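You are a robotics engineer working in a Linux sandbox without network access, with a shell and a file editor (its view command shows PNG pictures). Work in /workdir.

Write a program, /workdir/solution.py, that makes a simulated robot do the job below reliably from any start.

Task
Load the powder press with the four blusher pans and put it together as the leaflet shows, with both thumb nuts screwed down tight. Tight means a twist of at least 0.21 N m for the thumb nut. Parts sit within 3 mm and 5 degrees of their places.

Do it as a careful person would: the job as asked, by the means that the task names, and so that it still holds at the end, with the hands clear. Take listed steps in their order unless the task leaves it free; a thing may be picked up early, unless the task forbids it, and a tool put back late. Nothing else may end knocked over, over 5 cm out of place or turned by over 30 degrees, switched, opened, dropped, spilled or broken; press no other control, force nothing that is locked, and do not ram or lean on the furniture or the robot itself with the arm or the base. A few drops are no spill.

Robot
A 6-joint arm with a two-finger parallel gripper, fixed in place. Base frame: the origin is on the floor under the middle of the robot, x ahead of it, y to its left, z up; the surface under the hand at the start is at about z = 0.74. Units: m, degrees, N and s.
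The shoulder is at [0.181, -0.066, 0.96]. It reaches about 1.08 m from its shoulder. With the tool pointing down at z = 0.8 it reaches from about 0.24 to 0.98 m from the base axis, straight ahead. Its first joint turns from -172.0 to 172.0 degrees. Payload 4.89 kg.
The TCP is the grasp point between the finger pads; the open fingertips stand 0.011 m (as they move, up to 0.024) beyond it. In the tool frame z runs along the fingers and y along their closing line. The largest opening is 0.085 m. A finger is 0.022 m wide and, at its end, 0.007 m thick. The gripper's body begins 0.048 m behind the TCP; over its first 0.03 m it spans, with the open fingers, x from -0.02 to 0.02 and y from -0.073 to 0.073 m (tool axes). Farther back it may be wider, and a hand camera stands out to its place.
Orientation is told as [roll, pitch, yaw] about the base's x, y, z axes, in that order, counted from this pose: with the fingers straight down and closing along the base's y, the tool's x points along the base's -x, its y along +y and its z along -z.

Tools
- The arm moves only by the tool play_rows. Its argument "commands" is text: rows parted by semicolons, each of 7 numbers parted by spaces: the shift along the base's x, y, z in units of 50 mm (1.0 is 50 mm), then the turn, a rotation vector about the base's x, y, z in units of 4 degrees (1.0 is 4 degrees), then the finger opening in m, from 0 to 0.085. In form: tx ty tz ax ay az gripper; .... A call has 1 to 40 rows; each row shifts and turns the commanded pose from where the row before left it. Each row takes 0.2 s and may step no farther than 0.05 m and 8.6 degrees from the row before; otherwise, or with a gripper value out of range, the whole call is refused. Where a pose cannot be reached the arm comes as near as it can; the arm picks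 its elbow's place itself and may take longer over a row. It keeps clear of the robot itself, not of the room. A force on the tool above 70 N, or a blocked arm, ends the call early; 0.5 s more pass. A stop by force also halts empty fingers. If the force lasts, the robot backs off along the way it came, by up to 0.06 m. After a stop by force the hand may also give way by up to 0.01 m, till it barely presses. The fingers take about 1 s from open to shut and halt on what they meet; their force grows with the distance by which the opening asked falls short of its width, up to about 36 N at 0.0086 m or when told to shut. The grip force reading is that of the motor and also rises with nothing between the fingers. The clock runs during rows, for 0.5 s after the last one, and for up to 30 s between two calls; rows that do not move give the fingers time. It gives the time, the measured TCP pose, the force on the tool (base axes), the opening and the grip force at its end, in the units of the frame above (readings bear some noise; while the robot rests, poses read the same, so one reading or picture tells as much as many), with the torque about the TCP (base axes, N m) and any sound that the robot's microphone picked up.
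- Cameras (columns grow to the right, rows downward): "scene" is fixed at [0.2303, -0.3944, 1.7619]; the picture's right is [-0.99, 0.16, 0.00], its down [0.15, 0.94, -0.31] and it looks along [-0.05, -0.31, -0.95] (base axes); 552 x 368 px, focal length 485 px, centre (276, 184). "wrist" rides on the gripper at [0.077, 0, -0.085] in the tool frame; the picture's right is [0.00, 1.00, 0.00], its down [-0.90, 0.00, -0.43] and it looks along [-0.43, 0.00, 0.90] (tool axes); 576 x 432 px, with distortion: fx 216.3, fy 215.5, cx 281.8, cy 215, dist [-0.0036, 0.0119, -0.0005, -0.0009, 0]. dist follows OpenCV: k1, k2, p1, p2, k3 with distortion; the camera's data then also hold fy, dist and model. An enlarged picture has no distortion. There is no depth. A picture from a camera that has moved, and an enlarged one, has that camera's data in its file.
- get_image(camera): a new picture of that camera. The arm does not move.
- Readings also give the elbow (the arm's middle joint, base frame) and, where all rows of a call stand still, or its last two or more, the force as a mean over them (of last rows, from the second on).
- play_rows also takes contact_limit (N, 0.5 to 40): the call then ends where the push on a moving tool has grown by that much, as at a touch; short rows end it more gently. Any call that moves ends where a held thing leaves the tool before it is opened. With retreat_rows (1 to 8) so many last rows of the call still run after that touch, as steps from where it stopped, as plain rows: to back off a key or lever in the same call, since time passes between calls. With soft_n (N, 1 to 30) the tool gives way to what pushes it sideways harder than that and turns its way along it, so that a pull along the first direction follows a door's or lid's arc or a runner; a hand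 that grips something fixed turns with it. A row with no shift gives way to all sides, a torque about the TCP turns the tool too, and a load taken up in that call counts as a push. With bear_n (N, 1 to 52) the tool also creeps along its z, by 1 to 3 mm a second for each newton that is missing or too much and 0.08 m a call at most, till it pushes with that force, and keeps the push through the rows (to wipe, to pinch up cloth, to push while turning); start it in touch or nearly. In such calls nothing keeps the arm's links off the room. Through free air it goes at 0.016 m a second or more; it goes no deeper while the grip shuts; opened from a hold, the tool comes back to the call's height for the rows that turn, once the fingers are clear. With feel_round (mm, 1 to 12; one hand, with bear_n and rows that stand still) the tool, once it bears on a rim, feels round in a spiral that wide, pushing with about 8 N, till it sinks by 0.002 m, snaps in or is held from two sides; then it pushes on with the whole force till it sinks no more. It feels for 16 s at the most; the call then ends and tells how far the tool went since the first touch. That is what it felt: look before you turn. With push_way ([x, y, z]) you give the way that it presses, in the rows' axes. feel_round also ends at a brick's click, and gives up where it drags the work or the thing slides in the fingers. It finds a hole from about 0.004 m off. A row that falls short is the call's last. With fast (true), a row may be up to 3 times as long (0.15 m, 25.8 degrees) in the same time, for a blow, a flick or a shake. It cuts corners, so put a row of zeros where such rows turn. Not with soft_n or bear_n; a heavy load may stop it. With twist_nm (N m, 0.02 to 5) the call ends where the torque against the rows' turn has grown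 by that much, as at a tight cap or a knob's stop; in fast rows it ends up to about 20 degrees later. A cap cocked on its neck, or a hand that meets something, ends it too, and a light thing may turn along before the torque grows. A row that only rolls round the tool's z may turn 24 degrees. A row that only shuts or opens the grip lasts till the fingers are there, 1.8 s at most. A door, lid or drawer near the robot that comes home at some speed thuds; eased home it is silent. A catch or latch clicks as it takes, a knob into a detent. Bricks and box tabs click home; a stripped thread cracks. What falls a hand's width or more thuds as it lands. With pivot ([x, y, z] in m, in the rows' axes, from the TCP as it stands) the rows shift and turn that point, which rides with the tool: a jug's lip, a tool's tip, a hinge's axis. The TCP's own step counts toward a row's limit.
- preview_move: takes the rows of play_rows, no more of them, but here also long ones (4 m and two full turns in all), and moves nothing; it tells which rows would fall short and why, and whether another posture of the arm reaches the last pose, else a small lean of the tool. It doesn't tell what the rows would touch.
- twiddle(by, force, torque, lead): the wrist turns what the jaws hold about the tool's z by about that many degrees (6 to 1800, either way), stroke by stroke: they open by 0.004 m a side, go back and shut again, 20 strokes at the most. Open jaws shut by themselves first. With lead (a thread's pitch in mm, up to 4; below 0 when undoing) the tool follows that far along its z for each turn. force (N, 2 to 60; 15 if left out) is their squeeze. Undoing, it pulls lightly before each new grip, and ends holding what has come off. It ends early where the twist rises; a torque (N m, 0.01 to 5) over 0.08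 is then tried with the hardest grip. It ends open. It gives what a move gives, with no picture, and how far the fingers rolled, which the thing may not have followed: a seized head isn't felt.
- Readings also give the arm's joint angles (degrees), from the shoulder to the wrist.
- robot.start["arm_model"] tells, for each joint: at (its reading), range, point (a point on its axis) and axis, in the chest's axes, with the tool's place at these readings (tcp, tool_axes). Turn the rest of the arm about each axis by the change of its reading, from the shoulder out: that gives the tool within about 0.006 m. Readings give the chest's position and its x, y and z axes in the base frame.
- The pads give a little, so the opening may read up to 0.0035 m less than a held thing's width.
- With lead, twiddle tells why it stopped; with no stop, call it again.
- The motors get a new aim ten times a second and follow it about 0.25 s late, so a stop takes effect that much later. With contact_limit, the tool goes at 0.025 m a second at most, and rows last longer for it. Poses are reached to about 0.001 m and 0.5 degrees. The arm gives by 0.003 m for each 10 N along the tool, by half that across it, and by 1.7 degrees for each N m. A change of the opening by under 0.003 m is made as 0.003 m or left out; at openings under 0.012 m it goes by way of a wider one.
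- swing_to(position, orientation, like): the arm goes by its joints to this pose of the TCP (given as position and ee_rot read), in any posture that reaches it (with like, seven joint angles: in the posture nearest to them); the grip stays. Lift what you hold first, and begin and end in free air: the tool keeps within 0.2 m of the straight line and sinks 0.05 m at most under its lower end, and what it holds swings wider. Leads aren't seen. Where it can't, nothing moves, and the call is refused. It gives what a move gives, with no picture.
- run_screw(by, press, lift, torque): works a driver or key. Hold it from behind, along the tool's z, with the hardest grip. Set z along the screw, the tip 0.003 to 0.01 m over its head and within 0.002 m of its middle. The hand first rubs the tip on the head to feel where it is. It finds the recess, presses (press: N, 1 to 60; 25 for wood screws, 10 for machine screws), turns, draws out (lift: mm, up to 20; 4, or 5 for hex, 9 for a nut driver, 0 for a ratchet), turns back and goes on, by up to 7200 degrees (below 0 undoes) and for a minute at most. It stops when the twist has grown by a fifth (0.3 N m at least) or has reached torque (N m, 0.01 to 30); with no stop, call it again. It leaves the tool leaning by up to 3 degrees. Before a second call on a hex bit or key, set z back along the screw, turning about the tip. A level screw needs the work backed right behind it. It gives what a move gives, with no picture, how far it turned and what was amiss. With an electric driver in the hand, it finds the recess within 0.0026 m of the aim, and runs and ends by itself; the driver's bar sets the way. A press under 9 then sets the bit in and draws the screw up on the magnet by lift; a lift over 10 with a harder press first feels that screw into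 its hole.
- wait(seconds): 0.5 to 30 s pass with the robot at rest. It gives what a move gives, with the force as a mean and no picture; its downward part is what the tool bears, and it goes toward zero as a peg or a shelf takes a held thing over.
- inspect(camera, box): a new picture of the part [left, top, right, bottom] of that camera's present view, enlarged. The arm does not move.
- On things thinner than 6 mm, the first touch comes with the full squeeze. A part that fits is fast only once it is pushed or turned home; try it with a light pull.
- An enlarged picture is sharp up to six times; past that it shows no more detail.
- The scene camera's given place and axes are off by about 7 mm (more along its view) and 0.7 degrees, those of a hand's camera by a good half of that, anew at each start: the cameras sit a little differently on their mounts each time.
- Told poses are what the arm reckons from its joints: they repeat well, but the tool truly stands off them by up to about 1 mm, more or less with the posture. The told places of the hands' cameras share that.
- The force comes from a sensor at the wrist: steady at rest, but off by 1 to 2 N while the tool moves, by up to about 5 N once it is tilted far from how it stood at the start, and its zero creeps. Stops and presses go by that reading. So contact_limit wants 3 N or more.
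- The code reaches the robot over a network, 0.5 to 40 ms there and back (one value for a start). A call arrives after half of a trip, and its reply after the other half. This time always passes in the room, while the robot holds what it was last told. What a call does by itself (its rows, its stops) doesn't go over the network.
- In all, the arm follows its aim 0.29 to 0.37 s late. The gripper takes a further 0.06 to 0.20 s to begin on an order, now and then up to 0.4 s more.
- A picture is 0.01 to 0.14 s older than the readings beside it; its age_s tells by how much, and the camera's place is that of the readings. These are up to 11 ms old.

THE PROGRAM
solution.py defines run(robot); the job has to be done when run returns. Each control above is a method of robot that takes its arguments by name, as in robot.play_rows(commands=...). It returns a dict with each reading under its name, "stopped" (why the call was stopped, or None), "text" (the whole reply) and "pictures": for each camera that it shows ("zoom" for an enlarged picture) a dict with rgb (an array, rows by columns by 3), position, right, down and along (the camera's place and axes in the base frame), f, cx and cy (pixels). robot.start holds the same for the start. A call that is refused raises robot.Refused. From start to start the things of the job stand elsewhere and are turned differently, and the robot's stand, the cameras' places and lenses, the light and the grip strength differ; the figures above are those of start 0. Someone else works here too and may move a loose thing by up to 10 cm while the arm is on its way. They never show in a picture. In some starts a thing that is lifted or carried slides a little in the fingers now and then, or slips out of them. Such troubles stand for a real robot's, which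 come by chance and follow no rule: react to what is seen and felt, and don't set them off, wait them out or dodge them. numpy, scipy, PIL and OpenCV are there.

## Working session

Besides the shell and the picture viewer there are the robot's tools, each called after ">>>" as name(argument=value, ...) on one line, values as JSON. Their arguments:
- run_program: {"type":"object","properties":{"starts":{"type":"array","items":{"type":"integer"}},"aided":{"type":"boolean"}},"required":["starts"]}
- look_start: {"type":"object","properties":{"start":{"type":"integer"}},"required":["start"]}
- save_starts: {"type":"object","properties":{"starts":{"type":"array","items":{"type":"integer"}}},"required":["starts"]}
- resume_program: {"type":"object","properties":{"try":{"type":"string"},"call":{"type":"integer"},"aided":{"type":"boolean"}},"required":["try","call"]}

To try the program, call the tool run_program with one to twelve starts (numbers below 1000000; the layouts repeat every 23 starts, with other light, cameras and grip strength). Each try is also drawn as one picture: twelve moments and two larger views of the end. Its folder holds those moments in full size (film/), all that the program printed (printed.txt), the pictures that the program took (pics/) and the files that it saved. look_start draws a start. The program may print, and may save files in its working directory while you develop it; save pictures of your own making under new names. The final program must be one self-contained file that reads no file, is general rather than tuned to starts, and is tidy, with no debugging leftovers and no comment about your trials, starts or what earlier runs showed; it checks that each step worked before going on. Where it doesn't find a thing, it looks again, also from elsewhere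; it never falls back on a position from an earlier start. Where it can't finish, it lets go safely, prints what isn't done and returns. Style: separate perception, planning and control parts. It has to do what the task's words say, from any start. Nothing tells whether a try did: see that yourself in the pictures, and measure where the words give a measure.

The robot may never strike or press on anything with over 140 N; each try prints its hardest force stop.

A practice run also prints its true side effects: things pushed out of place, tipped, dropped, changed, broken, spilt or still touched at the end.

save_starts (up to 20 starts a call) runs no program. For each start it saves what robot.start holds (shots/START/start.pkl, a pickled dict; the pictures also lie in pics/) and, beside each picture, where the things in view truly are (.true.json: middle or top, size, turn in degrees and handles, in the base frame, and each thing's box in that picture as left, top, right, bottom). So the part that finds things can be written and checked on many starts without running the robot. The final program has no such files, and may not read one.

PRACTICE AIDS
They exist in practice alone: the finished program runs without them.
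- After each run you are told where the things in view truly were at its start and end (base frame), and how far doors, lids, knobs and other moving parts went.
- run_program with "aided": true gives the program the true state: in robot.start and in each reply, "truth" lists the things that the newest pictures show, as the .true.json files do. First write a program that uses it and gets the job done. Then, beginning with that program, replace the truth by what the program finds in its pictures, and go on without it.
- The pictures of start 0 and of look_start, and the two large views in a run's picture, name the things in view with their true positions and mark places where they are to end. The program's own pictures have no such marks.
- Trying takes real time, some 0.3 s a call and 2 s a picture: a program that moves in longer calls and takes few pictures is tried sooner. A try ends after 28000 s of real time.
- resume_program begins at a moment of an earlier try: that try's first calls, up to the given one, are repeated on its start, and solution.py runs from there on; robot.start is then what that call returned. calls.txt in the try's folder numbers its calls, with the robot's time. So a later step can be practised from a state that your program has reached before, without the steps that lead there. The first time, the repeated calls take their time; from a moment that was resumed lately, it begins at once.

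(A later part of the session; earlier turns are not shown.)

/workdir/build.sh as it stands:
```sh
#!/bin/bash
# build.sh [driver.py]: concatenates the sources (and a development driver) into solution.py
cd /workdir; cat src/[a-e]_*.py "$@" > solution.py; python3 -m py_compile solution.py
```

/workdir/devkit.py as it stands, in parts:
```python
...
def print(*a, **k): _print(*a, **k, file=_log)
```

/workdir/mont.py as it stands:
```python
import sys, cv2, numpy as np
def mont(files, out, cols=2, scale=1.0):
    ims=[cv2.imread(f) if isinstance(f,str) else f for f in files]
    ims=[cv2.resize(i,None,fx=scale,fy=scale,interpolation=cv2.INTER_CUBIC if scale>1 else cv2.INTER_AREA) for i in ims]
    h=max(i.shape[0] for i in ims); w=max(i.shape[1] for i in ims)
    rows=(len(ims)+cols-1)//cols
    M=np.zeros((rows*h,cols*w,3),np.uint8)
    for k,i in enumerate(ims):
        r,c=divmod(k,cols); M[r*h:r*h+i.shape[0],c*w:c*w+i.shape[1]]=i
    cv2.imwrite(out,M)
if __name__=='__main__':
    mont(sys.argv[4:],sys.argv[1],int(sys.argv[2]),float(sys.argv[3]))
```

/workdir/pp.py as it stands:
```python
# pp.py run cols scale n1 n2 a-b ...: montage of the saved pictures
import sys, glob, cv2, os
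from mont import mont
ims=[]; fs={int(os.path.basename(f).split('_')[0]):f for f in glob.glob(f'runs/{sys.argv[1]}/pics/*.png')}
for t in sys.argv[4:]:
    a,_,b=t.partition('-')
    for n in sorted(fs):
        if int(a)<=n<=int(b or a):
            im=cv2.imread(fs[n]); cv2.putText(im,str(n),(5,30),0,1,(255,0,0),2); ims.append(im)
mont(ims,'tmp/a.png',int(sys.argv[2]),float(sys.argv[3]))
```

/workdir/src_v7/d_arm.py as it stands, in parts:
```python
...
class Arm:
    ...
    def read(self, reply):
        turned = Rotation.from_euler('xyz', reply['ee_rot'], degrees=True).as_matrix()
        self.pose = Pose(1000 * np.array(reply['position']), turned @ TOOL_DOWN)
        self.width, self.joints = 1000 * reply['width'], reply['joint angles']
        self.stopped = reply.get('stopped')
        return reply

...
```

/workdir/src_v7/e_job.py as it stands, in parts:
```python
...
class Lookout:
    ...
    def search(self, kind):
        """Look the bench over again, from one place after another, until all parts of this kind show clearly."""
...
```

```bash
cd /workdir; ./build.sh; ls runs/033_start187/pics | grep png | tr '\n' ' '; python3 - <<'EOF'
import glob,cv2
from mont import mont
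fs=sorted(glob.glob('runs/033_start187/pics/*.png'))
fs=[f for f in fs][2:]
print(fs)
mont(fs[:8],'tmp/a.png',3,0.9)
EOF
```

```text
959_scene.png 960_wrist.png 962_scene.png 964_scene.png 966_scene.png 968_scene.png 970_scene.png 972_scene.png 978_wrist.png 982_wrist.png 986_wrist.png 990_wrist.png 996_wrist.png ['runs/033_start187/pics/962_scene.png', 'runs/033_start187/pics/964_scene.png', 'runs/033_start187/pics/966_scene.png', 'runs/033_start187/pics/968_scene.png', 'runs/033_start187/pics/970_scene.png', 'runs/033_start187/pics/972_scene.png', 'runs/033_start187/pics/978_wrist.png', 'runs/033_start187/pics/982_wrist.png', 'runs/033_start187/pics/986_wrist.png', 'runs/033_start187/pics/990_wrist.png', 'runs/033_start187/pics/996_wrist.png']
```

View /workdir/tmp/a.png

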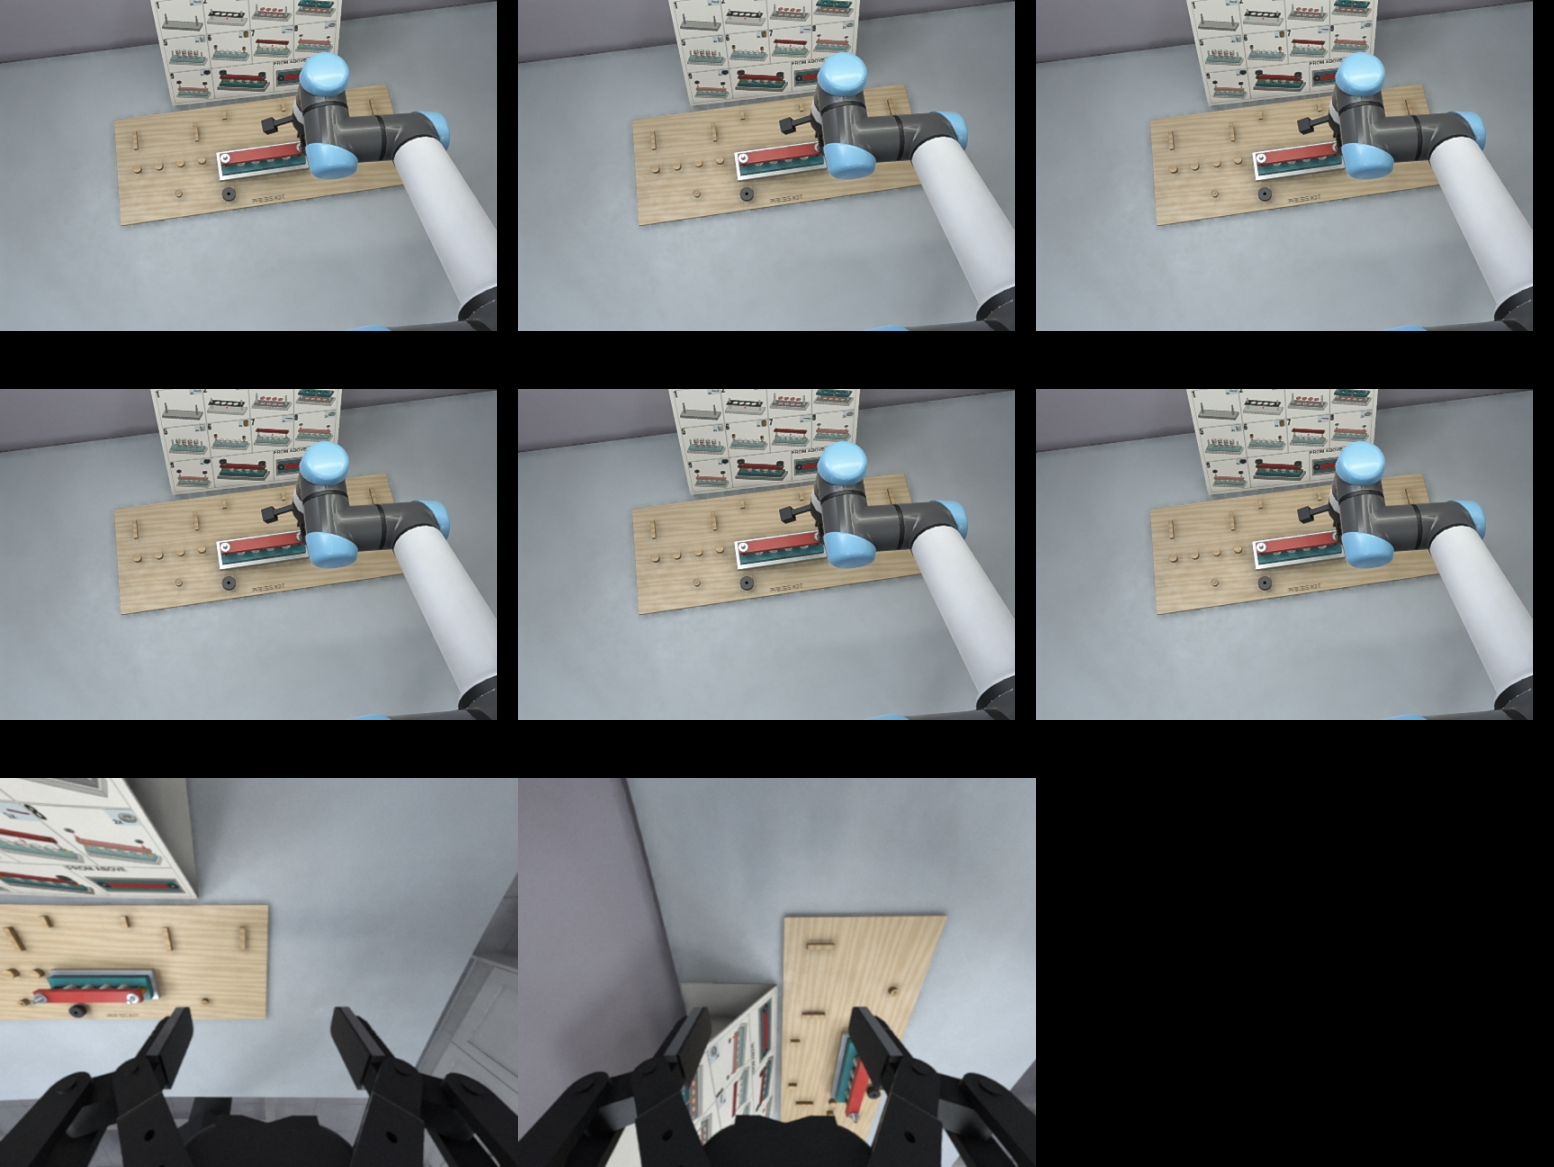

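```bash
cd /workdir; python3 - <<'EOF'
import glob,cv2
from mont import mont
R='runs/033_start187/pics/'
mont([R+'960_wrist.png',R+'986_wrist.png',R+'990_wrist.png',R+'996_wrist.png'],'tmp/a.png',2,1.2)
EOF
ls runs/033_start187/ runs/033_start187/film; cat runs/033_start187/pics/960_wrist.json | head -c 1500
```

```text
runs/033_start187/:
calls.txt
film
film.png
pics
printed.txt
solution.py

runs/033_start187/film:
00_0s.png
01_53s.png
02_114s.png
03_159s.png
04_219s.png
05_320s.png
06_427s.png
07_615s.png
08_849s.png
09_981s.png
10_983s.png
11_1027s.png
{"position": [0.4154, 0.5837, 0.9566], "right": [0.7059, 0.7083, -0.0041], "down": [0.6404, -0.6359, 0.4307], "along": [0.3025, -0.3067, -0.9025], "f": 216.3, "cx": 281.8, "cy": 215.0, "fy": 215.5, "dist": [-0.0036, 0.0119, -0.0005, -0.0009, 0], "model": "radial", "age_s": 0.019}
```

View /workdir/tmp/a.png

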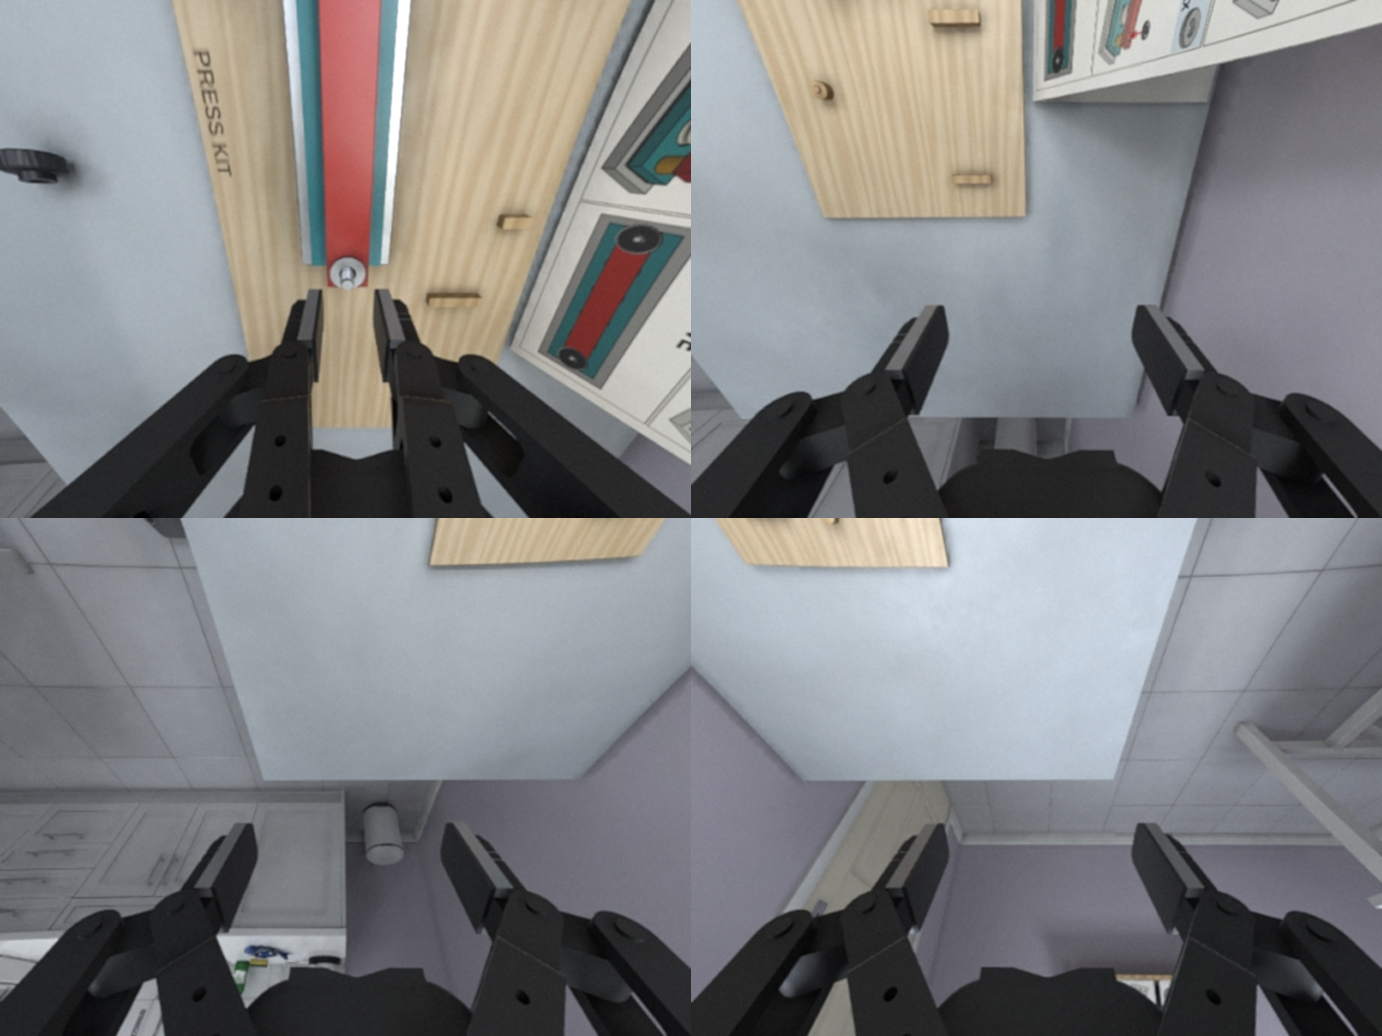

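```bash
cd /workdir; for d in runs/0[12]*; do f=$d/log.txt; [ -f $f ] || continue; n=$(grep -c "left the tool" $f); s=$(grep -c "=== STEP" $f); t=$(grep -c "thud" $f); nf=$(grep -c "NotFound" $f); echo "$(basename $d) steps $s slips $n thuds $t notfound $nf"; done | awk '$3>10' | column -c 200
```

```text
bash: column: command not found
```

```bash
cd /workdir; python3 - <<'EOF'
import glob,re
for f in sorted(glob.glob('runs/0[12]*/log.txt')):
    L=open(f).read().split('\n'); step=''; last=''
    for i,l in enumerate(L):
        if '=== STEP' in l: step=' '.join(l.split('STEP')[1].split()[:3])
        if 'check_hand ->' in l: last=l
        if 'left the tool' in l and '##' in l:
            m=re.search(r'position: \[([^\]]*)\]',l); r=re.search(r'row (\d+)',l)
            t0=last.split('/')[0].strip(); t1=l.split('/')[0].strip()
            print(f.split('/')[1],step,m and m.group(1),'row',r and r.group(1),'dt',t0,t1)
EOF
```

```text
021_start103 10 stop sleeve 0.1814, -0.6344, 0.8104 row 13 dt 478 482
021_start103 14 thick washer 0.4384, -0.6576, 0.8094 row 2 dt 790 824
021_start103 14 thick washer 0.438, -0.6582, 0.8098 row 1 dt 892 892
021_start103 16 thumb nut 0.3508, -0.6731, 0.8142 row 1 dt 1286 1288
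021_start93 0 nest plate 0.2716, -0.7026, 0.8204 row 2 dt 108 157
021_start93 0 nest plate 0.257, -0.714, 0.8363 row 1 dt 108 236
021_start94 4 blusher pan 0.2812, -0.7577, 0.8885 row 6 dt 233 236
021_start96  0.1733, -0.5597, 0.8442 row 9 dt 86 91
021_start98 10 stop sleeve 0.4455, -0.906, 0.8556 row 2 dt 500 502
022_start119 2 blusher pan 0.2698, -0.6419, 0.8108 row 4 dt 276 277
022_start119 9 punch wall 0.1643, -0.629, 0.8503 row 33 dt 684 694
024_start138 12 pressure bar 0.1796, -0.7711, 0.8822 row 4 dt 528 530
026_start139 11 stop sleeve 0.6248, -0.6149, 0.8067 row 2 dt 476 509
026_start139 12 pressure bar 0.3306, -0.7732, 0.882 row 4 dt 626 628
026_start142 0 nest plate 0.1692, -0.6068, 0.8647 row 8 dt 142 145
026_start142 12 pressure bar 0.1798, -0.8416, 0.8111 row 2 dt 677 706
026_start146 14 thick washer 0.0245, -0.7023, 0.888 row 2 dt 858 860
026_start147 11 stop sleeve 0.2231, -0.6811, 0.8735 row 6 dt 515 517
026_start147 11 stop sleeve 0.3619, -0.6442, 0.8563 row 2 dt 632 634
026_start148 12 pressure bar 0.2215, -0.6502, 0.8614 row 5 dt 613 616
026_start148 12 pressure bar 0.2267, -0.7504, 0.8016 row 2 dt 613 716
026_start149 10 stop sleeve 0.0903, -0.5979, 0.7905 row 2 dt 504 532
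026_start149 12 pressure bar 0.234, -0.703, 0.845 row 4 dt 742 744
026_start149 13 thick washer 0.0232, -0.6565, 0.8104 row 2 dt 833 858
```

```bash
cd /workdir; for d in runs/0[12]*; do f=$d/log.txt; [ -f $f ] || continue; n=$(grep -c "left the tool" $f); s=$(grep -c "=== STEP" $f); t=$(grep -c "thud" $f); nf=$(grep -c "NotFound" $f); sl=$(grep -c "slipped" $f); echo "$(basename $d) steps $s left $n slipped $sl thuds $t notfound $nf"; done | awk '$3>10'; for d in runs/032*; do echo $d $(grep -c . $d/calls.txt); done
```

```text
020_start69 steps 18 left 0 slipped 0 thuds 0 notfound 0
020_start70 steps 16 left 0 slipped 0 thuds 0 notfound 2
020_start74 steps 17 left 0 slipped 0 thuds 0 notfound 0
021_start100 steps 17 left 0 slipped 0 thuds 0 notfound 0
021_start103 steps 23 left 4 slipped 4 thuds 0 notfound 1
021_start94 steps 18 left 1 slipped 1 thuds 0 notfound 0
021_start95 steps 17 left 0 slipped 0 thuds 0 notfound 0
021_start98 steps 19 left 1 slipped 1 thuds 0 notfound 0
021_start99 steps 17 left 0 slipped 0 thuds 0 notfound 0
022_start116 steps 18 left 0 slipped 1 thuds 0 notfound 0
022_start119 steps 24 left 2 slipped 5 thuds 0 notfound 0
022_start120 steps 23 left 0 slipped 3 thuds 0 notfound 0
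022_start121 steps 16 left 0 slipped 0 thuds 0 notfound 0
022_start125 steps 18 left 0 slipped 0 thuds 0 notfound 0
022_start126 steps 15 left 0 slipped 1 thuds 0 notfound 0
024_start121 steps 23 left 0 slipped 2 thuds 0 notfound 0
024_start126 steps 19 left 0 slipped 2 thuds 0 notfound 0
024_start138 steps 18 left 1 slipped 1 thuds 0 notfound 0
024_start140 steps 18 left 0 slipped 1 thuds 0 notfound 0
024_start141 steps 17 left 0 slipped 0 thuds 0 notfound 0
024_start145 steps 21 left 0 slipped 3 thuds 0 notfound 0
026_start139 steps 21 left 2 slipped 2 thuds 0 notfound 0
026_start142 steps 19 left 2 slipped 2 thuds 0 notfound 0
026_start144 steps 17 left 0 slipped 0 thuds 0 notfound 0
026_start146 steps 19 left 1 slipped 1 thuds 1 notfound 0
026_start147 steps 19 left 2 slipped 2 thuds 0 notfound 0
026_start148 steps 19 left 2 slipped 2 thuds 0 notfound 0
026_start149 steps 21 left 3 slipped 3 thuds 0 notfound 0
runs/032_start169 813
runs/032_start185 878
runs/032_start187 1471
runs/032_start190 885
```

```bash
cd /workdir; ./build.sh; cmp solution.py runs/032_start185/solution.py && echo same
```

```text
same
```

>>> run_program(starts=[12,13,14,15,16,17], aided=false)

```text
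start 12: the program ran to its end; ended at 1275 s after 904 calls; force stops 0; side effects: none; picture: runs/034_start12/film.png
truly, at the start (base frame, m): press base middle [0.274, -0.674, 0.789], turned -105.0 degrees; nest plate middle [0.505, -0.807, 0.761], turned 180.0 degrees; guide plate middle [0.055, -0.807, 0.765], turned 180.0 degrees; pressure bar middle [0.28, -0.842, 0.765], turned 180.0 degrees; blusher pan middle [0.58, -0.732, 0.764], turned 180.0 degrees; punch middle [-0.11, -0.565, 0.755], turned -47.0 degrees; blusher pan middle [0.528, -0.732, 0.764], turned 180.0 degrees; punch middle [0.159, -0.574, 0.752], turned 0.0 degrees; blusher pan middle [0.476, -0.732, 0.764], turned 180.0 degrees; punch middle [0.094, -0.702, 0.764], turned 17.0 degrees; blusher pan middle [0.424, -0.732, 0.764], turned 180.0 degrees; punch middle [0.136, -0.732, 0.764], turned -180.0 degrees; stop sleeve middle [0.56, -0.69, 0.759], turned -15.0 degrees; thick washer middle [0.488, -0.657, 0.763], turned 180.0 degrees; stop sleeve middle [-0.038, -0.709, 0.759], turned 157.0 degrees; thick washer middle [0.072, -0.657, 0.763], turned -180.0 degrees
truly, at the end (base frame, m): press base middle [0.27, -0.692, 0.789], turned -165.0 degrees; nest plate middle [0.27, -0.693, 0.767], turned -165.0 degrees; guide plate middle [0.27, -0.693, 0.775], turned -165.0 degrees; pressure bar middle [0.27, -0.693, 0.807], turned -165.0 degrees; punch middle [0.322, -0.679, 0.785], turned -63.0 degrees; thick washer middle [0.354, -0.671, 0.815], turned 180.0 degrees; stop sleeve middle [0.355, -0.67, 0.791], turned 160.0 degrees; thumb nut middle [0.355, -0.67, 0.826], turned -118.0 degrees; thumb nut middle [0.184, -0.715, 0.826], turned 154.0 degrees; press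 kit board middle [0.28, -0.737, 0.752], turned 180.0 degrees; press leaflet middle [0.28, -0.979, 0.873], turned -180.0 degrees
The press is put together and both thumb nuts are tight.

start 13: the program ran to its end; ended at 1197 s after 847 calls; force stops 0; side effects: none; picture: runs/034_start13/film.png
truly, at the start (base frame, m): press base middle [0.262, -0.687, 0.789], turned -111.0 degrees; nest plate middle [0.455, -0.807, 0.761], turned 180.0 degrees; guide plate middle [0.005, -0.807, 0.765], turned 180.0 degrees; pressure bar middle [0.23, -0.842, 0.765], turned 180.0 degrees; blusher pan middle [0.53, -0.732, 0.764], turned -180.0 degrees; punch middle [-0.058, -0.565, 0.755], turned -73.0 degrees; blusher pan middle [0.478, -0.732, 0.764], turned 180.0 degrees; punch middle [0.064, -0.577, 0.752], turned -2.0 degrees; blusher pan middle [0.426, -0.732, 0.764], turned 180.0 degrees; punch middle [0.107, -0.634, 0.764], turned 16.0 degrees; blusher pan middle [0.374, -0.732, 0.764], turned 180.0 degrees; punch middle [0.047, -0.741, 0.764], turned -145.0 degrees; stop sleeve middle [0.404, -0.608, 0.759], turned 25.0 degrees; thick washer middle [0.438, -0.657, 0.763], turned 180.0 degrees; stop sleeve middle [-0.197, -0.673, 0.75], turned 74.0 degrees; thick washer middle [0.022, -0.657, 0.763], turned 180.0 degrees
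truly, at the end (base frame, m): press base middle [0.221, -0.541, 0.78], turned 180.0 degrees; nest plate middle [0.221, -0.542, 0.758], turned 180.0 degrees; guide plate middle [0.221, -0.541, 0.766], turned 180.0 degrees; pressure bar middle [0.221, -0.541, 0.798], turned 180.0 degrees; punch middle [0.275, -0.542, 0.776], turned -73.0 degrees; punch middle [0.203, -0.541, 0.776], turned 172.0 degrees; punch middle [0.166, -0.541, 0.776], turned 16.0 degrees; punch middle [0.239, -0.542, 0.776], turned -145.0 degrees; stop sleeve middle [0.133, -0.541, 0.782], turned 24.0 degrees; thick washer middle [0.309, -0.542, 0.806], turned 179.0 degrees; stop sleeve middle [0.309, -0.542, 0.782], turned 119.0 degrees; thumb nut middle [0.309, -0.542, 0.817], turned 40.0 degrees; thumb nut middle [0.133, -0.541, 0.817], turned -25.0 degrees; press kit board middle [0.23, -0.737, 0.752], turned -180.0 degrees; press leaflet middle [0.23, -0.979, 0.873], turned -180.0 degrees
The press is put together and both thumb nuts are tight.

start 14: the program ran to its end; ended at 1230 s after 819 calls; force stops 0; side effects: none; picture: runs/034_start14/film.png
truly, at the start (base frame, m): press base middle [0.165, -0.637, 0.788], turned 69.0 degrees; nest plate middle [0.405, -0.807, 0.761], turned 180.0 degrees; guide plate middle [-0.045, -0.807, 0.765], turned 180.0 degrees; pressure bar middle [0.18, -0.842, 0.765], turned 180.0 degrees; blusher pan middle [0.48, -0.732, 0.764], turned 180.0 degrees; punch middle [-0.225, -0.723, 0.755], turned -43.0 degrees; blusher pan middle [0.428, -0.732, 0.764], turned 180.0 degrees; punch middle [0.048, -0.548, 0.755], turned -98.0 degrees; blusher pan middle [0.376, -0.732, 0.764], turned 180.0 degrees; punch middle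 [-0.016, -0.732, 0.764], turned -180.0 degrees; blusher pan middle [0.324, -0.732, 0.764], turned 180.0 degrees; punch middle [0.04, -0.71, 0.764], turned 133.0 degrees; stop sleeve middle [0.522, -0.667, 0.759], turned 70.0 degrees; thick washer middle [0.388, -0.657, 0.763], turned 180.0 degrees; stop sleeve middle [-0.148, -0.608, 0.759], turned 159.0 degrees; thick washer middle [-0.028, -0.657, 0.763], turned 180.0 degrees
truly, at the end (base frame, m): press base middle [0.171, -0.679, 0.789], turned -16.0 degrees; nest plate middle [0.171, -0.679, 0.767], turned 164.0 degrees; guide plate middle [0.171, -0.679, 0.775], turned 164.0 degrees; pressure bar middle [0.171, -0.679, 0.807], turned 164.0 degrees; punch middle [0.223, -0.694, 0.785], turned -43.0 degrees; punch middle [0.154, -0.675, 0.785], turned -99.0 degrees; punch middle [0.188, -0.684, 0.785], turned 179.0 degrees; punch middle [0.119, -0.665, 0.785], turned 132.0 degrees; stop sleeve middle [0.256, -0.702, 0.791], turned 68.0 degrees; thick washer middle [0.256, -0.703, 0.815], turned 179.0 degrees; thumb nut middle [0.256, -0.702, 0.826], turned -10.0 degrees; thumb nut middle [0.086, -0.655, 0.826], turned 146.0 degrees; press kit board middle [0.18, -0.737, 0.752], turned 180.0 degrees; press leaflet middle [0.18, -0.979, 0.873], turned -180.0 degrees
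The press is put together and both thumb nuts are tight.

start 15: the program ran to its end; ended at 1243 s after 848 calls; force stops 0; side effects: none; picture: runs/034_start15/film.png
truly, at the start (base frame, m): press base middle [0.408, 0.586, 0.789], turned -45.0 degrees; nest plate middle [0.321, 0.816, 0.761], turned -45.0 degrees; guide plate middle [0.637, 0.496, 0.765], turned -45.0 degrees; pressure bar middle [0.504, 0.681, 0.765], turned -45.0 degrees; blusher pan middle [0.215, 0.817, 0.764], turned -45.0 degrees; punch middle [0.719, 0.493, 0.764], turned -106.0 degrees; blusher pan middle [0.251, 0.78, 0.764], turned -45.0 degrees; punch middle [0.4, 0.472, 0.764], turned 103.0 degrees; blusher pan middle [0.288, 0.743, 0.764], turned -45.0 degrees; punch middle [0.579, 0.475, 0.764], turned -65.0 degrees; blusher pan middle [0.324, 0.706, 0.764], turned -45.0 degrees; punch middle [0.526, 0.501, 0.764], turned -45.0 degrees; stop sleeve middle [0.191, 0.893, 0.749], turned -136.0 degrees; thick washer middle [0.226, 0.699, 0.763], turned -45.0 degrees; stop sleeve middle [0.411, 0.285, 0.75], turned 105.0 degrees; thick washer middle [0.518, 0.403, 0.763], turned -45.0 degrees
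truly, at the end (base frame, m): press base middle [0.407, 0.586, 0.789], turned -46.0 degrees; nest plate middle [0.408, 0.586, 0.767], turned -46.0 degrees; guide plate middle [0.407, 0.586, 0.775], turned -46.0 degrees; pressure bar middle [0.407, 0.586, 0.807], turned -46.0 degrees; punch middle [0.369, 0.625, 0.785], turned 132.0 degrees; stop sleeve middle [0.346, 0.649, 0.791], turned -150.0 degrees; thick washer middle [0.346, 0.648, 0.815], turned -46.0 degrees; thumb nut middle [0.469, 0.523, 0.826], turned -131.0 degrees; thumb nut middle [0.346, 0.649, 0.826], turned -130.0 degrees; press kit board middle [0.429, 0.607, 0.752], turned -45.0 degrees; press leaflet middle [0.6, 0.784, 0.873], turned -45.0 degrees
The press is put together and both thumb nuts are tight.

start 16: the program ran to its end; ended at 2606 s after 1817 calls; force stops 0; side effects: none; picture: runs/034_start16/film.png
truly, at the start (base frame, m): press base middle [0.23, -0.707, 0.789], turned 180.0 degrees; nest plate middle [0.455, -0.807, 0.761], turned 180.0 degrees; guide plate middle [0.005, -0.807, 0.765], turned 180.0 degrees; pressure bar middle [0.23, -0.842, 0.765], turned 180.0 degrees; blusher pan middle [0.53, -0.732, 0.764], turned 180.0 degrees; punch middle [-0.06, -0.66, 0.764], turned -152.0 degrees; blusher pan middle [0.478, -0.732, 0.764], turned 180.0 degrees; punch middle [-0.18, -0.768, 0.755], turned 138.0 degrees; blusher pan middle [0.426, -0.732, 0.764], turned 180.0 degrees; punch middle [0.034, -0.732, 0.764], turned 180.0 degrees; blusher pan middle [0.374, -0.732, 0.764], turned 180.0 degrees; punch middle [0.092, -0.722, 0.764], turned 10.0 degrees; stop sleeve middle [0.479, -0.501, 0.75], turned -137.0 degrees; thick washer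 middle [0.438, -0.657, 0.763], turned 180.0 degrees; stop sleeve middle [0.122, -0.607, 0.759], turned 85.0 degrees; thick washer middle [0.022, -0.657, 0.763], turned 180.0 degrees
truly, at the end (base frame, m): press base middle [0.23, -0.707, 0.789], turned -180.0 degrees; guide plate middle [0.23, -0.707, 0.775], turned -180.0 degrees; pressure bar middle [0.23, -0.708, 0.807], turned -180.0 degrees; thick washer middle [0.142, -0.708, 0.815], turned -174.0 degrees; thick washer middle [0.318, -0.707, 0.815], turned 180.0 degrees; thumb nut middle [0.318, -0.632, 0.758], turned 79.0 degrees; thumb nut middle [0.075, -0.652, 0.758], turned -180.0 degrees; press kit board middle [0.23, -0.737, 0.752], turned -180.0 degrees; press leaflet middle [0.28, -0.983, 0.873], turned -179.0 degrees
Stopped: the thumb nut is not where it was seen. Not done: thumb nut, thumb nut.

start 17: the program ran to its end; ended at 1228 s after 795 calls; force stops 0; side effects: none; picture: runs/034_start17/film.png
truly, at the start (base frame, m): press base middle [0.18, -0.757, 0.789], turned 180.0 degrees; nest plate middle [0.405, -0.857, 0.761], turned 180.0 degrees; guide plate middle [-0.045, -0.857, 0.765], turned 180.0 degrees; pressure bar middle [0.18, -0.892, 0.765], turned 180.0 degrees; blusher pan middle [0.48, -0.782, 0.764], turned 180.0 degrees; punch middle [-0.215, -0.685, 0.755], turned -168.0 degrees; blusher pan middle [0.428, -0.782, 0.764], turned 180.0 degrees; punch middle [-0.162, -0.782, 0.764], turned 76.0 degrees; blusher pan middle [0.376, -0.782, 0.764], turned 180.0 degrees; punch middle [-0.016, -0.782, 0.764], turned 180.0 degrees; blusher pan middle [0.324, -0.782, 0.764], turned 180.0 degrees; punch middle [0.036, -0.782, 0.764],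 turned 180.0 degrees; stop sleeve middle [0.589, -0.658, 0.75], turned 90.0 degrees; thick washer middle [0.388, -0.707, 0.763], turned -180.0 degrees; stop sleeve middle [-0.129, -0.624, 0.749], turned 5.0 degrees; thick washer middle [-0.028, -0.707, 0.763], turned -180.0 degrees
truly, at the end (base frame, m): press base middle [0.18, -0.757, 0.789], turned -180.0 degrees; nest plate middle [0.18, -0.757, 0.767], turned -180.0 degrees; guide plate middle [0.18, -0.757, 0.775], turned -180.0 degrees; pressure bar middle [0.18, -0.757, 0.807], turned -180.0 degrees; punch middle [0.235, -0.757, 0.785], turned -108.0 degrees; stop sleeve middle [0.269, -0.756, 0.791], turned 90.0 degrees; thick washer middle [0.267, -0.756, 0.815], turned -180.0 degrees; thumb nut middle [0.092, -0.757, 0.826], turned -51.0 degrees; thumb nut middle [0.268, -0.757, 0.826], turned 152.0 degrees; press kit board middle [0.18, -0.787, 0.752], turned 180.0 degrees; press leaflet middle [0.191, -1.035, 0.873], turned -180.0 degrees
The press is put together and both thumb nuts are tight.
```

View /workdir/runs/034_start16/film.png

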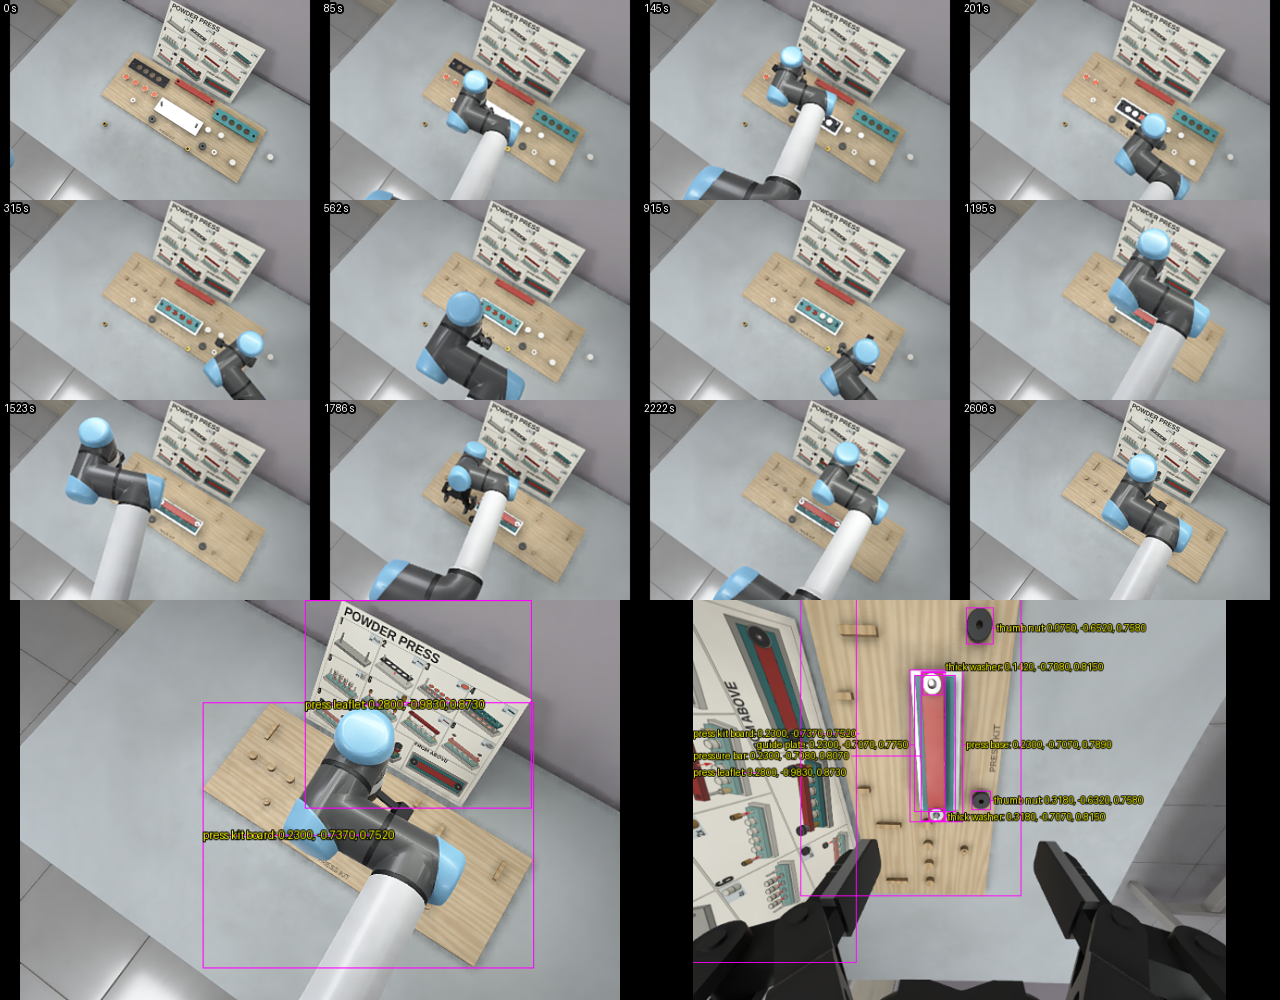

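```bash
cd /workdir; awk '$2>780 && $2<1330' runs/034_start16/calls.txt | awk '{printf "%s:%d:%s ", $1,$2,substr($4,1,2)} END{print ""}'; ls runs/034_start16/pics/*.png | xargs -n1 basename | awk -F_ '{print $1}' | sort -n | awk '$1>740 && $1<1200 {printf "%s ", $1}'
```

```text
578:781:pl 579:781:in 580:781:in 581:781:in 582:781:in 583:781:in 584:781:in 585:781:in 586:781:pr 587:784:pl 588:784:in 589:784:in 590:784:in 591:784:in 592:784:in 593:784:in 594:784:in 595:814:pr 596:814:pr 597:817:pl 598:817:in 599:817:pr 600:821:pl 601:821:in 602:821:pr 603:827:pl 604:827:in 605:827:pr 606:828:pr 607:831:pl 608:831:in 609:832:pr 610:832:pr 611:833:pl 612:833:in 613:835:pl 614:836:pl 615:838:pl 616:840:pl 617:840:pr 618:841:pl 619:841:in 620:842:pr 621:843:pl 622:844:pl 623:845:pl 624:845:in 625:846:in 626:846:pl 627:848:pl 628:850:pl 629:851:pl 630:851:pr 631:852:pl 632:853:pl 633:854:pl 634:856:pl 635:856:in 636:856:pr 637:858:pl 638:858:in 639:858:in 640:859:pr 641:859:pr 642:861:pl 643:861:in 644:861:pr 645:865:pl 646:865:in 647:865:pr 648:871:pl 649:871:in 650:871:pr 651:871:pr 652:875:pl 653:875:in 654:877:pl 655:878:pl 656:880:pl 657:882:pl 658:882:pr 659:883:pl 660:883:in 661:884:pr 662:885:pl 663:887:pl 664:889:pl 665:889:in 666:890:in 667:890:pl 668:892:pl 669:894:pl 670:895:pl 671:895:pr 672:897:pl 673:898:pl 674:898:in 675:899:pr 676:900:pl 677:900:in 678:900:in 679:901:pr 680:901:pr 681:907:pl 682:907:in 683:907:pr 684:915:pl 685:915:in 686:915:pr 687:921:pl 688:921:in 689:921:pr 690:921:pr 691:925:pl 692:925:in 693:927:pl 694:928:pl 695:930:pl 696:933:pl 697:933:pr 698:934:pl 699:934:in 700:934:pr 701:935:pl 702:936:pl 703:937:pl 704:939:pl 705:942:pl 706:942:in 707:942:in 708:943:pl 709:945:pl 710:946:pl 711:948:pl 712:948:pr 713:949:pl 714:951:pl 715:951:in 716:951:pr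 717:953:pl 718:953:in 719:953:in 720:954:pr 721:954:pr 722:957:pl 723:957:in 724:957:pr 725:957:pr 726:959:pl 727:959:in 728:961:pl 729:962:pl 730:964:pl 731:966:pl 732:966:pr 733:967:pl 734:967:in 735:967:pr 736:969:pl 737:972:pl 738:973:pl 739:973:in 740:973:in 741:974:pl 742:976:pl 743:977:pl 744:979:pl 745:979:pr 746:981:pl 747:982:pl 748:982:in 749:982:pr 750:984:pl 751:984:in 752:984:in 753:985:pr 754:985:pr 755:991:pl 756:991:in 757:991:pr 758:991:pr 759:992:pl 760:992:in 761:994:pl 762:995:pl 763:997:pl 764:999:pl 765:999:pr 766:1000:pl 767:1000:in 768:1000:pr 769:1001:pl 770:1002:pl 771:1002:in 772:1003:in 773:1004:pl 774:1007:pl 775:1009:pl 776:1010:pl 777:1011:pr 778:1011:pl 779:1013:pl 780:1014:pl 781:1015:pl 782:1015:in 783:1016:pr 784:1018:pl 785:1018:in 786:1018:in 787:1019:pr 788:1019:pr 789:1024:pl 790:1024:in 791:1024:pr 792:1024:pr 793:1026:pl 794:1026:in 795:1028:pl 796:1029:pl 797:1031:pl 798:1033:pl 799:1033:pr 800:1034:pl 801:1034:in 802:1034:pr 803:1035:pl 804:1037:pl 805:1037:in 806:1037:in 807:1038:pl 808:1042:pl 809:1043:pl 810:1045:pl 811:1045:pr 812:1046:pl 813:1048:pl 814:1048:in 815:1048:pr 816:1050:pl 817:1050:in 818:1050:in 819:1051:pr 820:1051:pr 821:1053:pl 822:1053:in 823:1053:pr 824:1053:pr 825:1054:pl 826:1054:in 827:1056:pl 828:1057:pl 829:1059:pl 830:1061:pl 831:1061:pr 832:1062:pl 833:1062:in 834:1062:pr 835:1063:pl 836:1064:pl 837:1064:in 838:1065:pr 839:1066:pl 840:1066:in 841:1067:pl 842:1067:in 843:1069:pl 844:1069:in 845:1071:pl 846:1071:in 847:1072:pl 848:1072:in 849:1073:pl 850:1074:pl 851:1075:pl 852:1077:pl 853:1077:pr 854:1078:pl 855:1080:pl 856:1080:in 857:1080:pr 858:1082:pl 859:1082:in 860:1083:pr 861:1083:pr 862:1089:pl 863:1089:in 864:1089:pr 865:1089:pr 866:1090:pl 867:1090:in 868:1092:pl 869:1093:pl 870:1095:pl 871:1096:pl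 872:1097:pl 873:1097:pl 874:1098:pl 875:1100:pl 876:1100:pr 877:1101:pl 878:1101:in 879:1102:pr 880:1103:pl 881:1105:pl 882:1105:in 883:1105:in 884:1106:pl 885:1108:pl 886:1109:pl 887:1109:in 888:1109:pr 889:1110:pl 890:1111:in 891:1111:in 892:1112:pl 893:1114:pl 894:1115:pl 895:1117:pl 896:1117:pr 897:1119:pl 898:1120:pl 899:1120:in 900:1120:pr 901:1122:pl 902:1123:in 903:1123:in 904:1124:pr 905:1124:pr 906:1129:pl 907:1129:in 908:1129:pr 909:1129:pr 910:1131:pl 911:1131:in 912:1132:pl 913:1133:pl 914:1135:pl 915:1137:pl 916:1137:pr 917:1138:pl 918:1138:in 919:1139:pr 920:1140:pl 921:1142:pl 922:1142:in 923:1142:in 924:1143:pl 925:1145:pl 926:1147:pl 927:1148:pl 928:1148:pr 929:1150:pl 930:1151:pl 931:1151:in 932:1151:pr 933:1153:pl 934:1153:in 935:1153:in 936:1154:pr 937:1154:pr 938:1160:pl 939:1160:in 940:1160:pr 941:1163:pl 942:1163:in 943:1164:pr 944:1170:pl 945:1170:in 946:1170:pr 947:1172:pl 948:1172:pr 949:1177:pl 950:1177:in 951:1177:in 952:1177:in 953:1177:in 954:1177:in 955:1177:in 956:1177:in 957:1177:pr 958:1180:pl 959:1180:in 960:1180:in 961:1180:in 962:1180:in 963:1180:in 964:1180:in 965:1180:in 966:1180:pr 967:1182:pl 968:1182:in 969:1182:in 970:1182:in 971:1182:in 972:1182:in 973:1182:in 974:1182:in 975:1194:pr 976:1198:pl 977:1198:in 978:1198:pr 979:1200:pl 980:1200:in 981:1200:in 982:1202:pr 983:1204:pl 984:1204:in 985:1204:pr 986:1206:pl 987:1206:in 988:1206:in 989:1207:pr 990:1211:pl 991:1211:in 992:1211:in 993:1211:in 994:1211:in 995:1211:in 996:1211:in 997:1211:in 998:1211:pr 999:1213:pl 1000:1213:in 1001:1213:in 1002:1213:in 1003:1213:in 1004:1213:in 1005:1213:in 1006:1213:in 1007:1243:pr 1008:1245:pl 1009:1245:in 1010:1245:in 1011:1245:pr 1012:1251:pl 1013:1251:in 1014:1251:in 1015:1281:pr 1016:1286:pl 1017:1286:in 1018:1286:in 1019:1286:in 1020:1286:in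 1021:1286:in 1022:1287:in 1023:1287:in 1024:1287:pr 1025:1289:pl 1026:1289:in 1027:1289:in 1028:1289:in 1029:1289:in 1030:1289:in 1031:1290:in 1032:1290:in 1033:1320:pr 1034:1323:pl 1035:1323:in 1036:1323:in 1037:1323:in 1038:1323:in 1039:1323:in 1040:1323:in 1041:1323:in 1042:1323:pr 1043:1327:pl 1044:1327:in 1045:1327:in 1046:1327:in 1047:1327:in 1048:1327:in 1049:1327:in 1050:1327:in 1051:1327:pr 1052:1329:pl 1053:1329:in 1054:1329:in 1055:1329:in 1056:1329:in 
744 751 752 760 763 764 768 772 780 785 786 794 797 798 802 806 813 817 818 829 832 833 837 841 848 852 853 861 864 865 869 873 880 884 887 889 891 894 896 904 907 911 915 926 930 931 935 938 939 947 950 951 956 960 967 971 972 980 983 984 988 991 994 999 1000 1001 1002 1003 1004 1005 1008 1009 1010 1011 1012 1013 1014 1017 1018 1019 1020 1021 1022 1023 1027 1030 1031 1034 1037 1038 1041 1042 1043 1044 1045 1046 1047 1050 1051 1052 1053 1054 1055 1056 1059 1060 1063 1064 1068 1069 1070 1071 1072 1073 1074 1077 1078 1079 1080 1081 1082 1083 1086 1087 1088 1089 1090 1091 1092 1095 1096 1097 1098 1099 1100 1101 1104 1105 1106 1107 1108 1109 1110 1115 1118 1121 1126 1127 1128 1129 1130 1131 1132 1135 1136 1137 1138 1139 1140 1141 1144 1145 1146 1147 1148 1149 1150 1153 1156 1157 1160 1163 1164 1167 1168 1169 1170 1171 1172 1173 1176 1177 1178 1179 1180 1181 1182 1186 1187 1190 1191 1194 1195 1196 1197 1198 1199 
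```

```bash
cd /workdir; python3 pp.py 034_start16 3 0.8 988 991 994 1115 1118 1121 1001 1002 1004; cat runs/034_start16/pics/988_zoom.json; cat dv.py
```

```text
{"position": [0.406, -0.6352, 0.9031], "right": [0.0023, -0.9997, -0.0235], "down": [-0.5342, -0.021, 0.8451], "along": [-0.8453, 0.0107, -0.5341], "f": 699.6, "cx": 270.9, "cy": 603.8, "age_s": 0.046}# development helpers: load the sources, draw fits
import pickle, glob, sys, time
import numpy as np, cv2
np.set_printoptions(precision=2,suppress=True,linewidth=170)
for f in sorted(glob.glob('/workdir/src/[a-e]_*.py')): exec(compile(open(f).read(),f,'exec'),globals())
from mont import mont
def draw(view, parts, screens=(), k=1, text=''):
    im=cv2.resize(view.rgb.astype(np.uint8)[...,::-1],None,fx=k,fy=k,interpolation=cv2.INTER_CUBIC).copy()
    for p in parts:
        P,T=visible_edges(p,view,screens)
        for u,v in (view.project(P)+.5)*k-.5: cv2.circle(im,(int(round(u*8)),int(round(v*8))),8,(0,255,0),-1,cv2.LINE_AA,3)
    cv2.putText(im,text,(4,18),0,.55,(255,0,0),2)
    return im
def oldview(s,x0=np.load('/workdir/x0.npy')):
    c=s['c']; Rc=Rotation.from_matrix(np.array([c['right'],c['down'],c['along']]).T).as_matrix()
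    tool=Pose(s['p']*1000,s['R']); mount=Pose(CAMERA_MOUNT.p+x0[:3]*1000,CAMERA_MOUNT.R@rotation(np.degrees(x0[3:6])))
    v=View(c,tool@mount,[h.placed(tool) for h in hand_solids(s['w']*1000)[:7]]); v.tool=tool; return v
def marks_report(part,views,groups=None):
    # mean outward offset per ring / outline
    k=part.kind; m=k.marks; key=[]
    for view in views:
        P=part.pose.apply(m[:,:3]); T=m[:,3:]@part.pose.R.T; seen=view.sees(P,part.solids())
        if seen.sum()<6: continue
        N,o,w,_=edge_offsets(view,P[seen],T[seen],0.35)
        out=np.cross(T[seen],part.pose.z); s=(N*out).sum(1); up=N@part.pose.z
        key+=list(zip(np.nonzero(seen)[0],s,up,o,w))
    key=np.array(key); a=0
    for n in groups:
        sel=(key[:,0]>=a)&(key[:,0]<a+n); q=key[sel]
        if len(q)>5:
            sol=np.linalg.solve((q[:,1:3].T*q[:,4])@q[:,1:3]+np.eye(2)*.3,(q[:,1:3].T*q[:,4])@q[:,3])
            print('   mark',m[a,:3],'n',len(q),'w %.2f dr %.2f dz %.2f'%(q[:,4].mean(),*sol))
        a+=n
exec(open('/workdir/devkit.py').read().split('_log =')[0])
def load(run): return pickle.load(open(glob.glob(f'/workdir/runs/{run}/shots.pkl')[0],'rb'))
def mkview(s,mount=CAMERA_MOUNT):
    c=s['c']
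    if s['cam']=='scene': return View(c,Pose(1000*np.array(c['position']),camera_axes(c)))
    tool=Pose(s['p']*1000,camera_axes(c)@CAMERA_MOUNT.R.T)
    v=View(c,tool@mount,[h.placed(tool) for h in hand_solids(s['w']*1000)[:-2]]); v.tool=tool; return v
def truth_of(S):
    T=[]
    for s in S:
        for t in s['truth'] or []:
            if t['name'] in KINDS and not any(u['name']==t['name'] and apart(u['centre'],t['centre'])<.008 for u in T): T.append(t)
    return true_scene(T)
RUNS=['010_start0','010_start7']+['011_start%d'%i for i in (24,26,27,28,29,31,32,34)]
MOUNTS={k:Pose(*v) for k,v in pickle.load(open('/workdir/tmp/mounts.pkl','rb')).items()}
def mount_of(run): return Pose(*pickle.load(open(f'/workdir/runs/{run}/state.pkl','rb'))['mount'])
def shots(run,*ns):
    S=load(run); m=mount_of(run); return S,[mkview(s,m) for s in S if s['n'] in ns]
exec('def dump'+open('/workdir/drv4.py').read().split('def dump')[1].split('def listing')[0])
class J: pass
def states(run): return pickle.load(open(f'/workdir/runs/{run}/state.pkl','rb'))['states']
def scene_at(run,k):
    j=J(); j.arm=J(); j.scene=Scene(); restore(j,states(run)[k][1]); return j.scene
```

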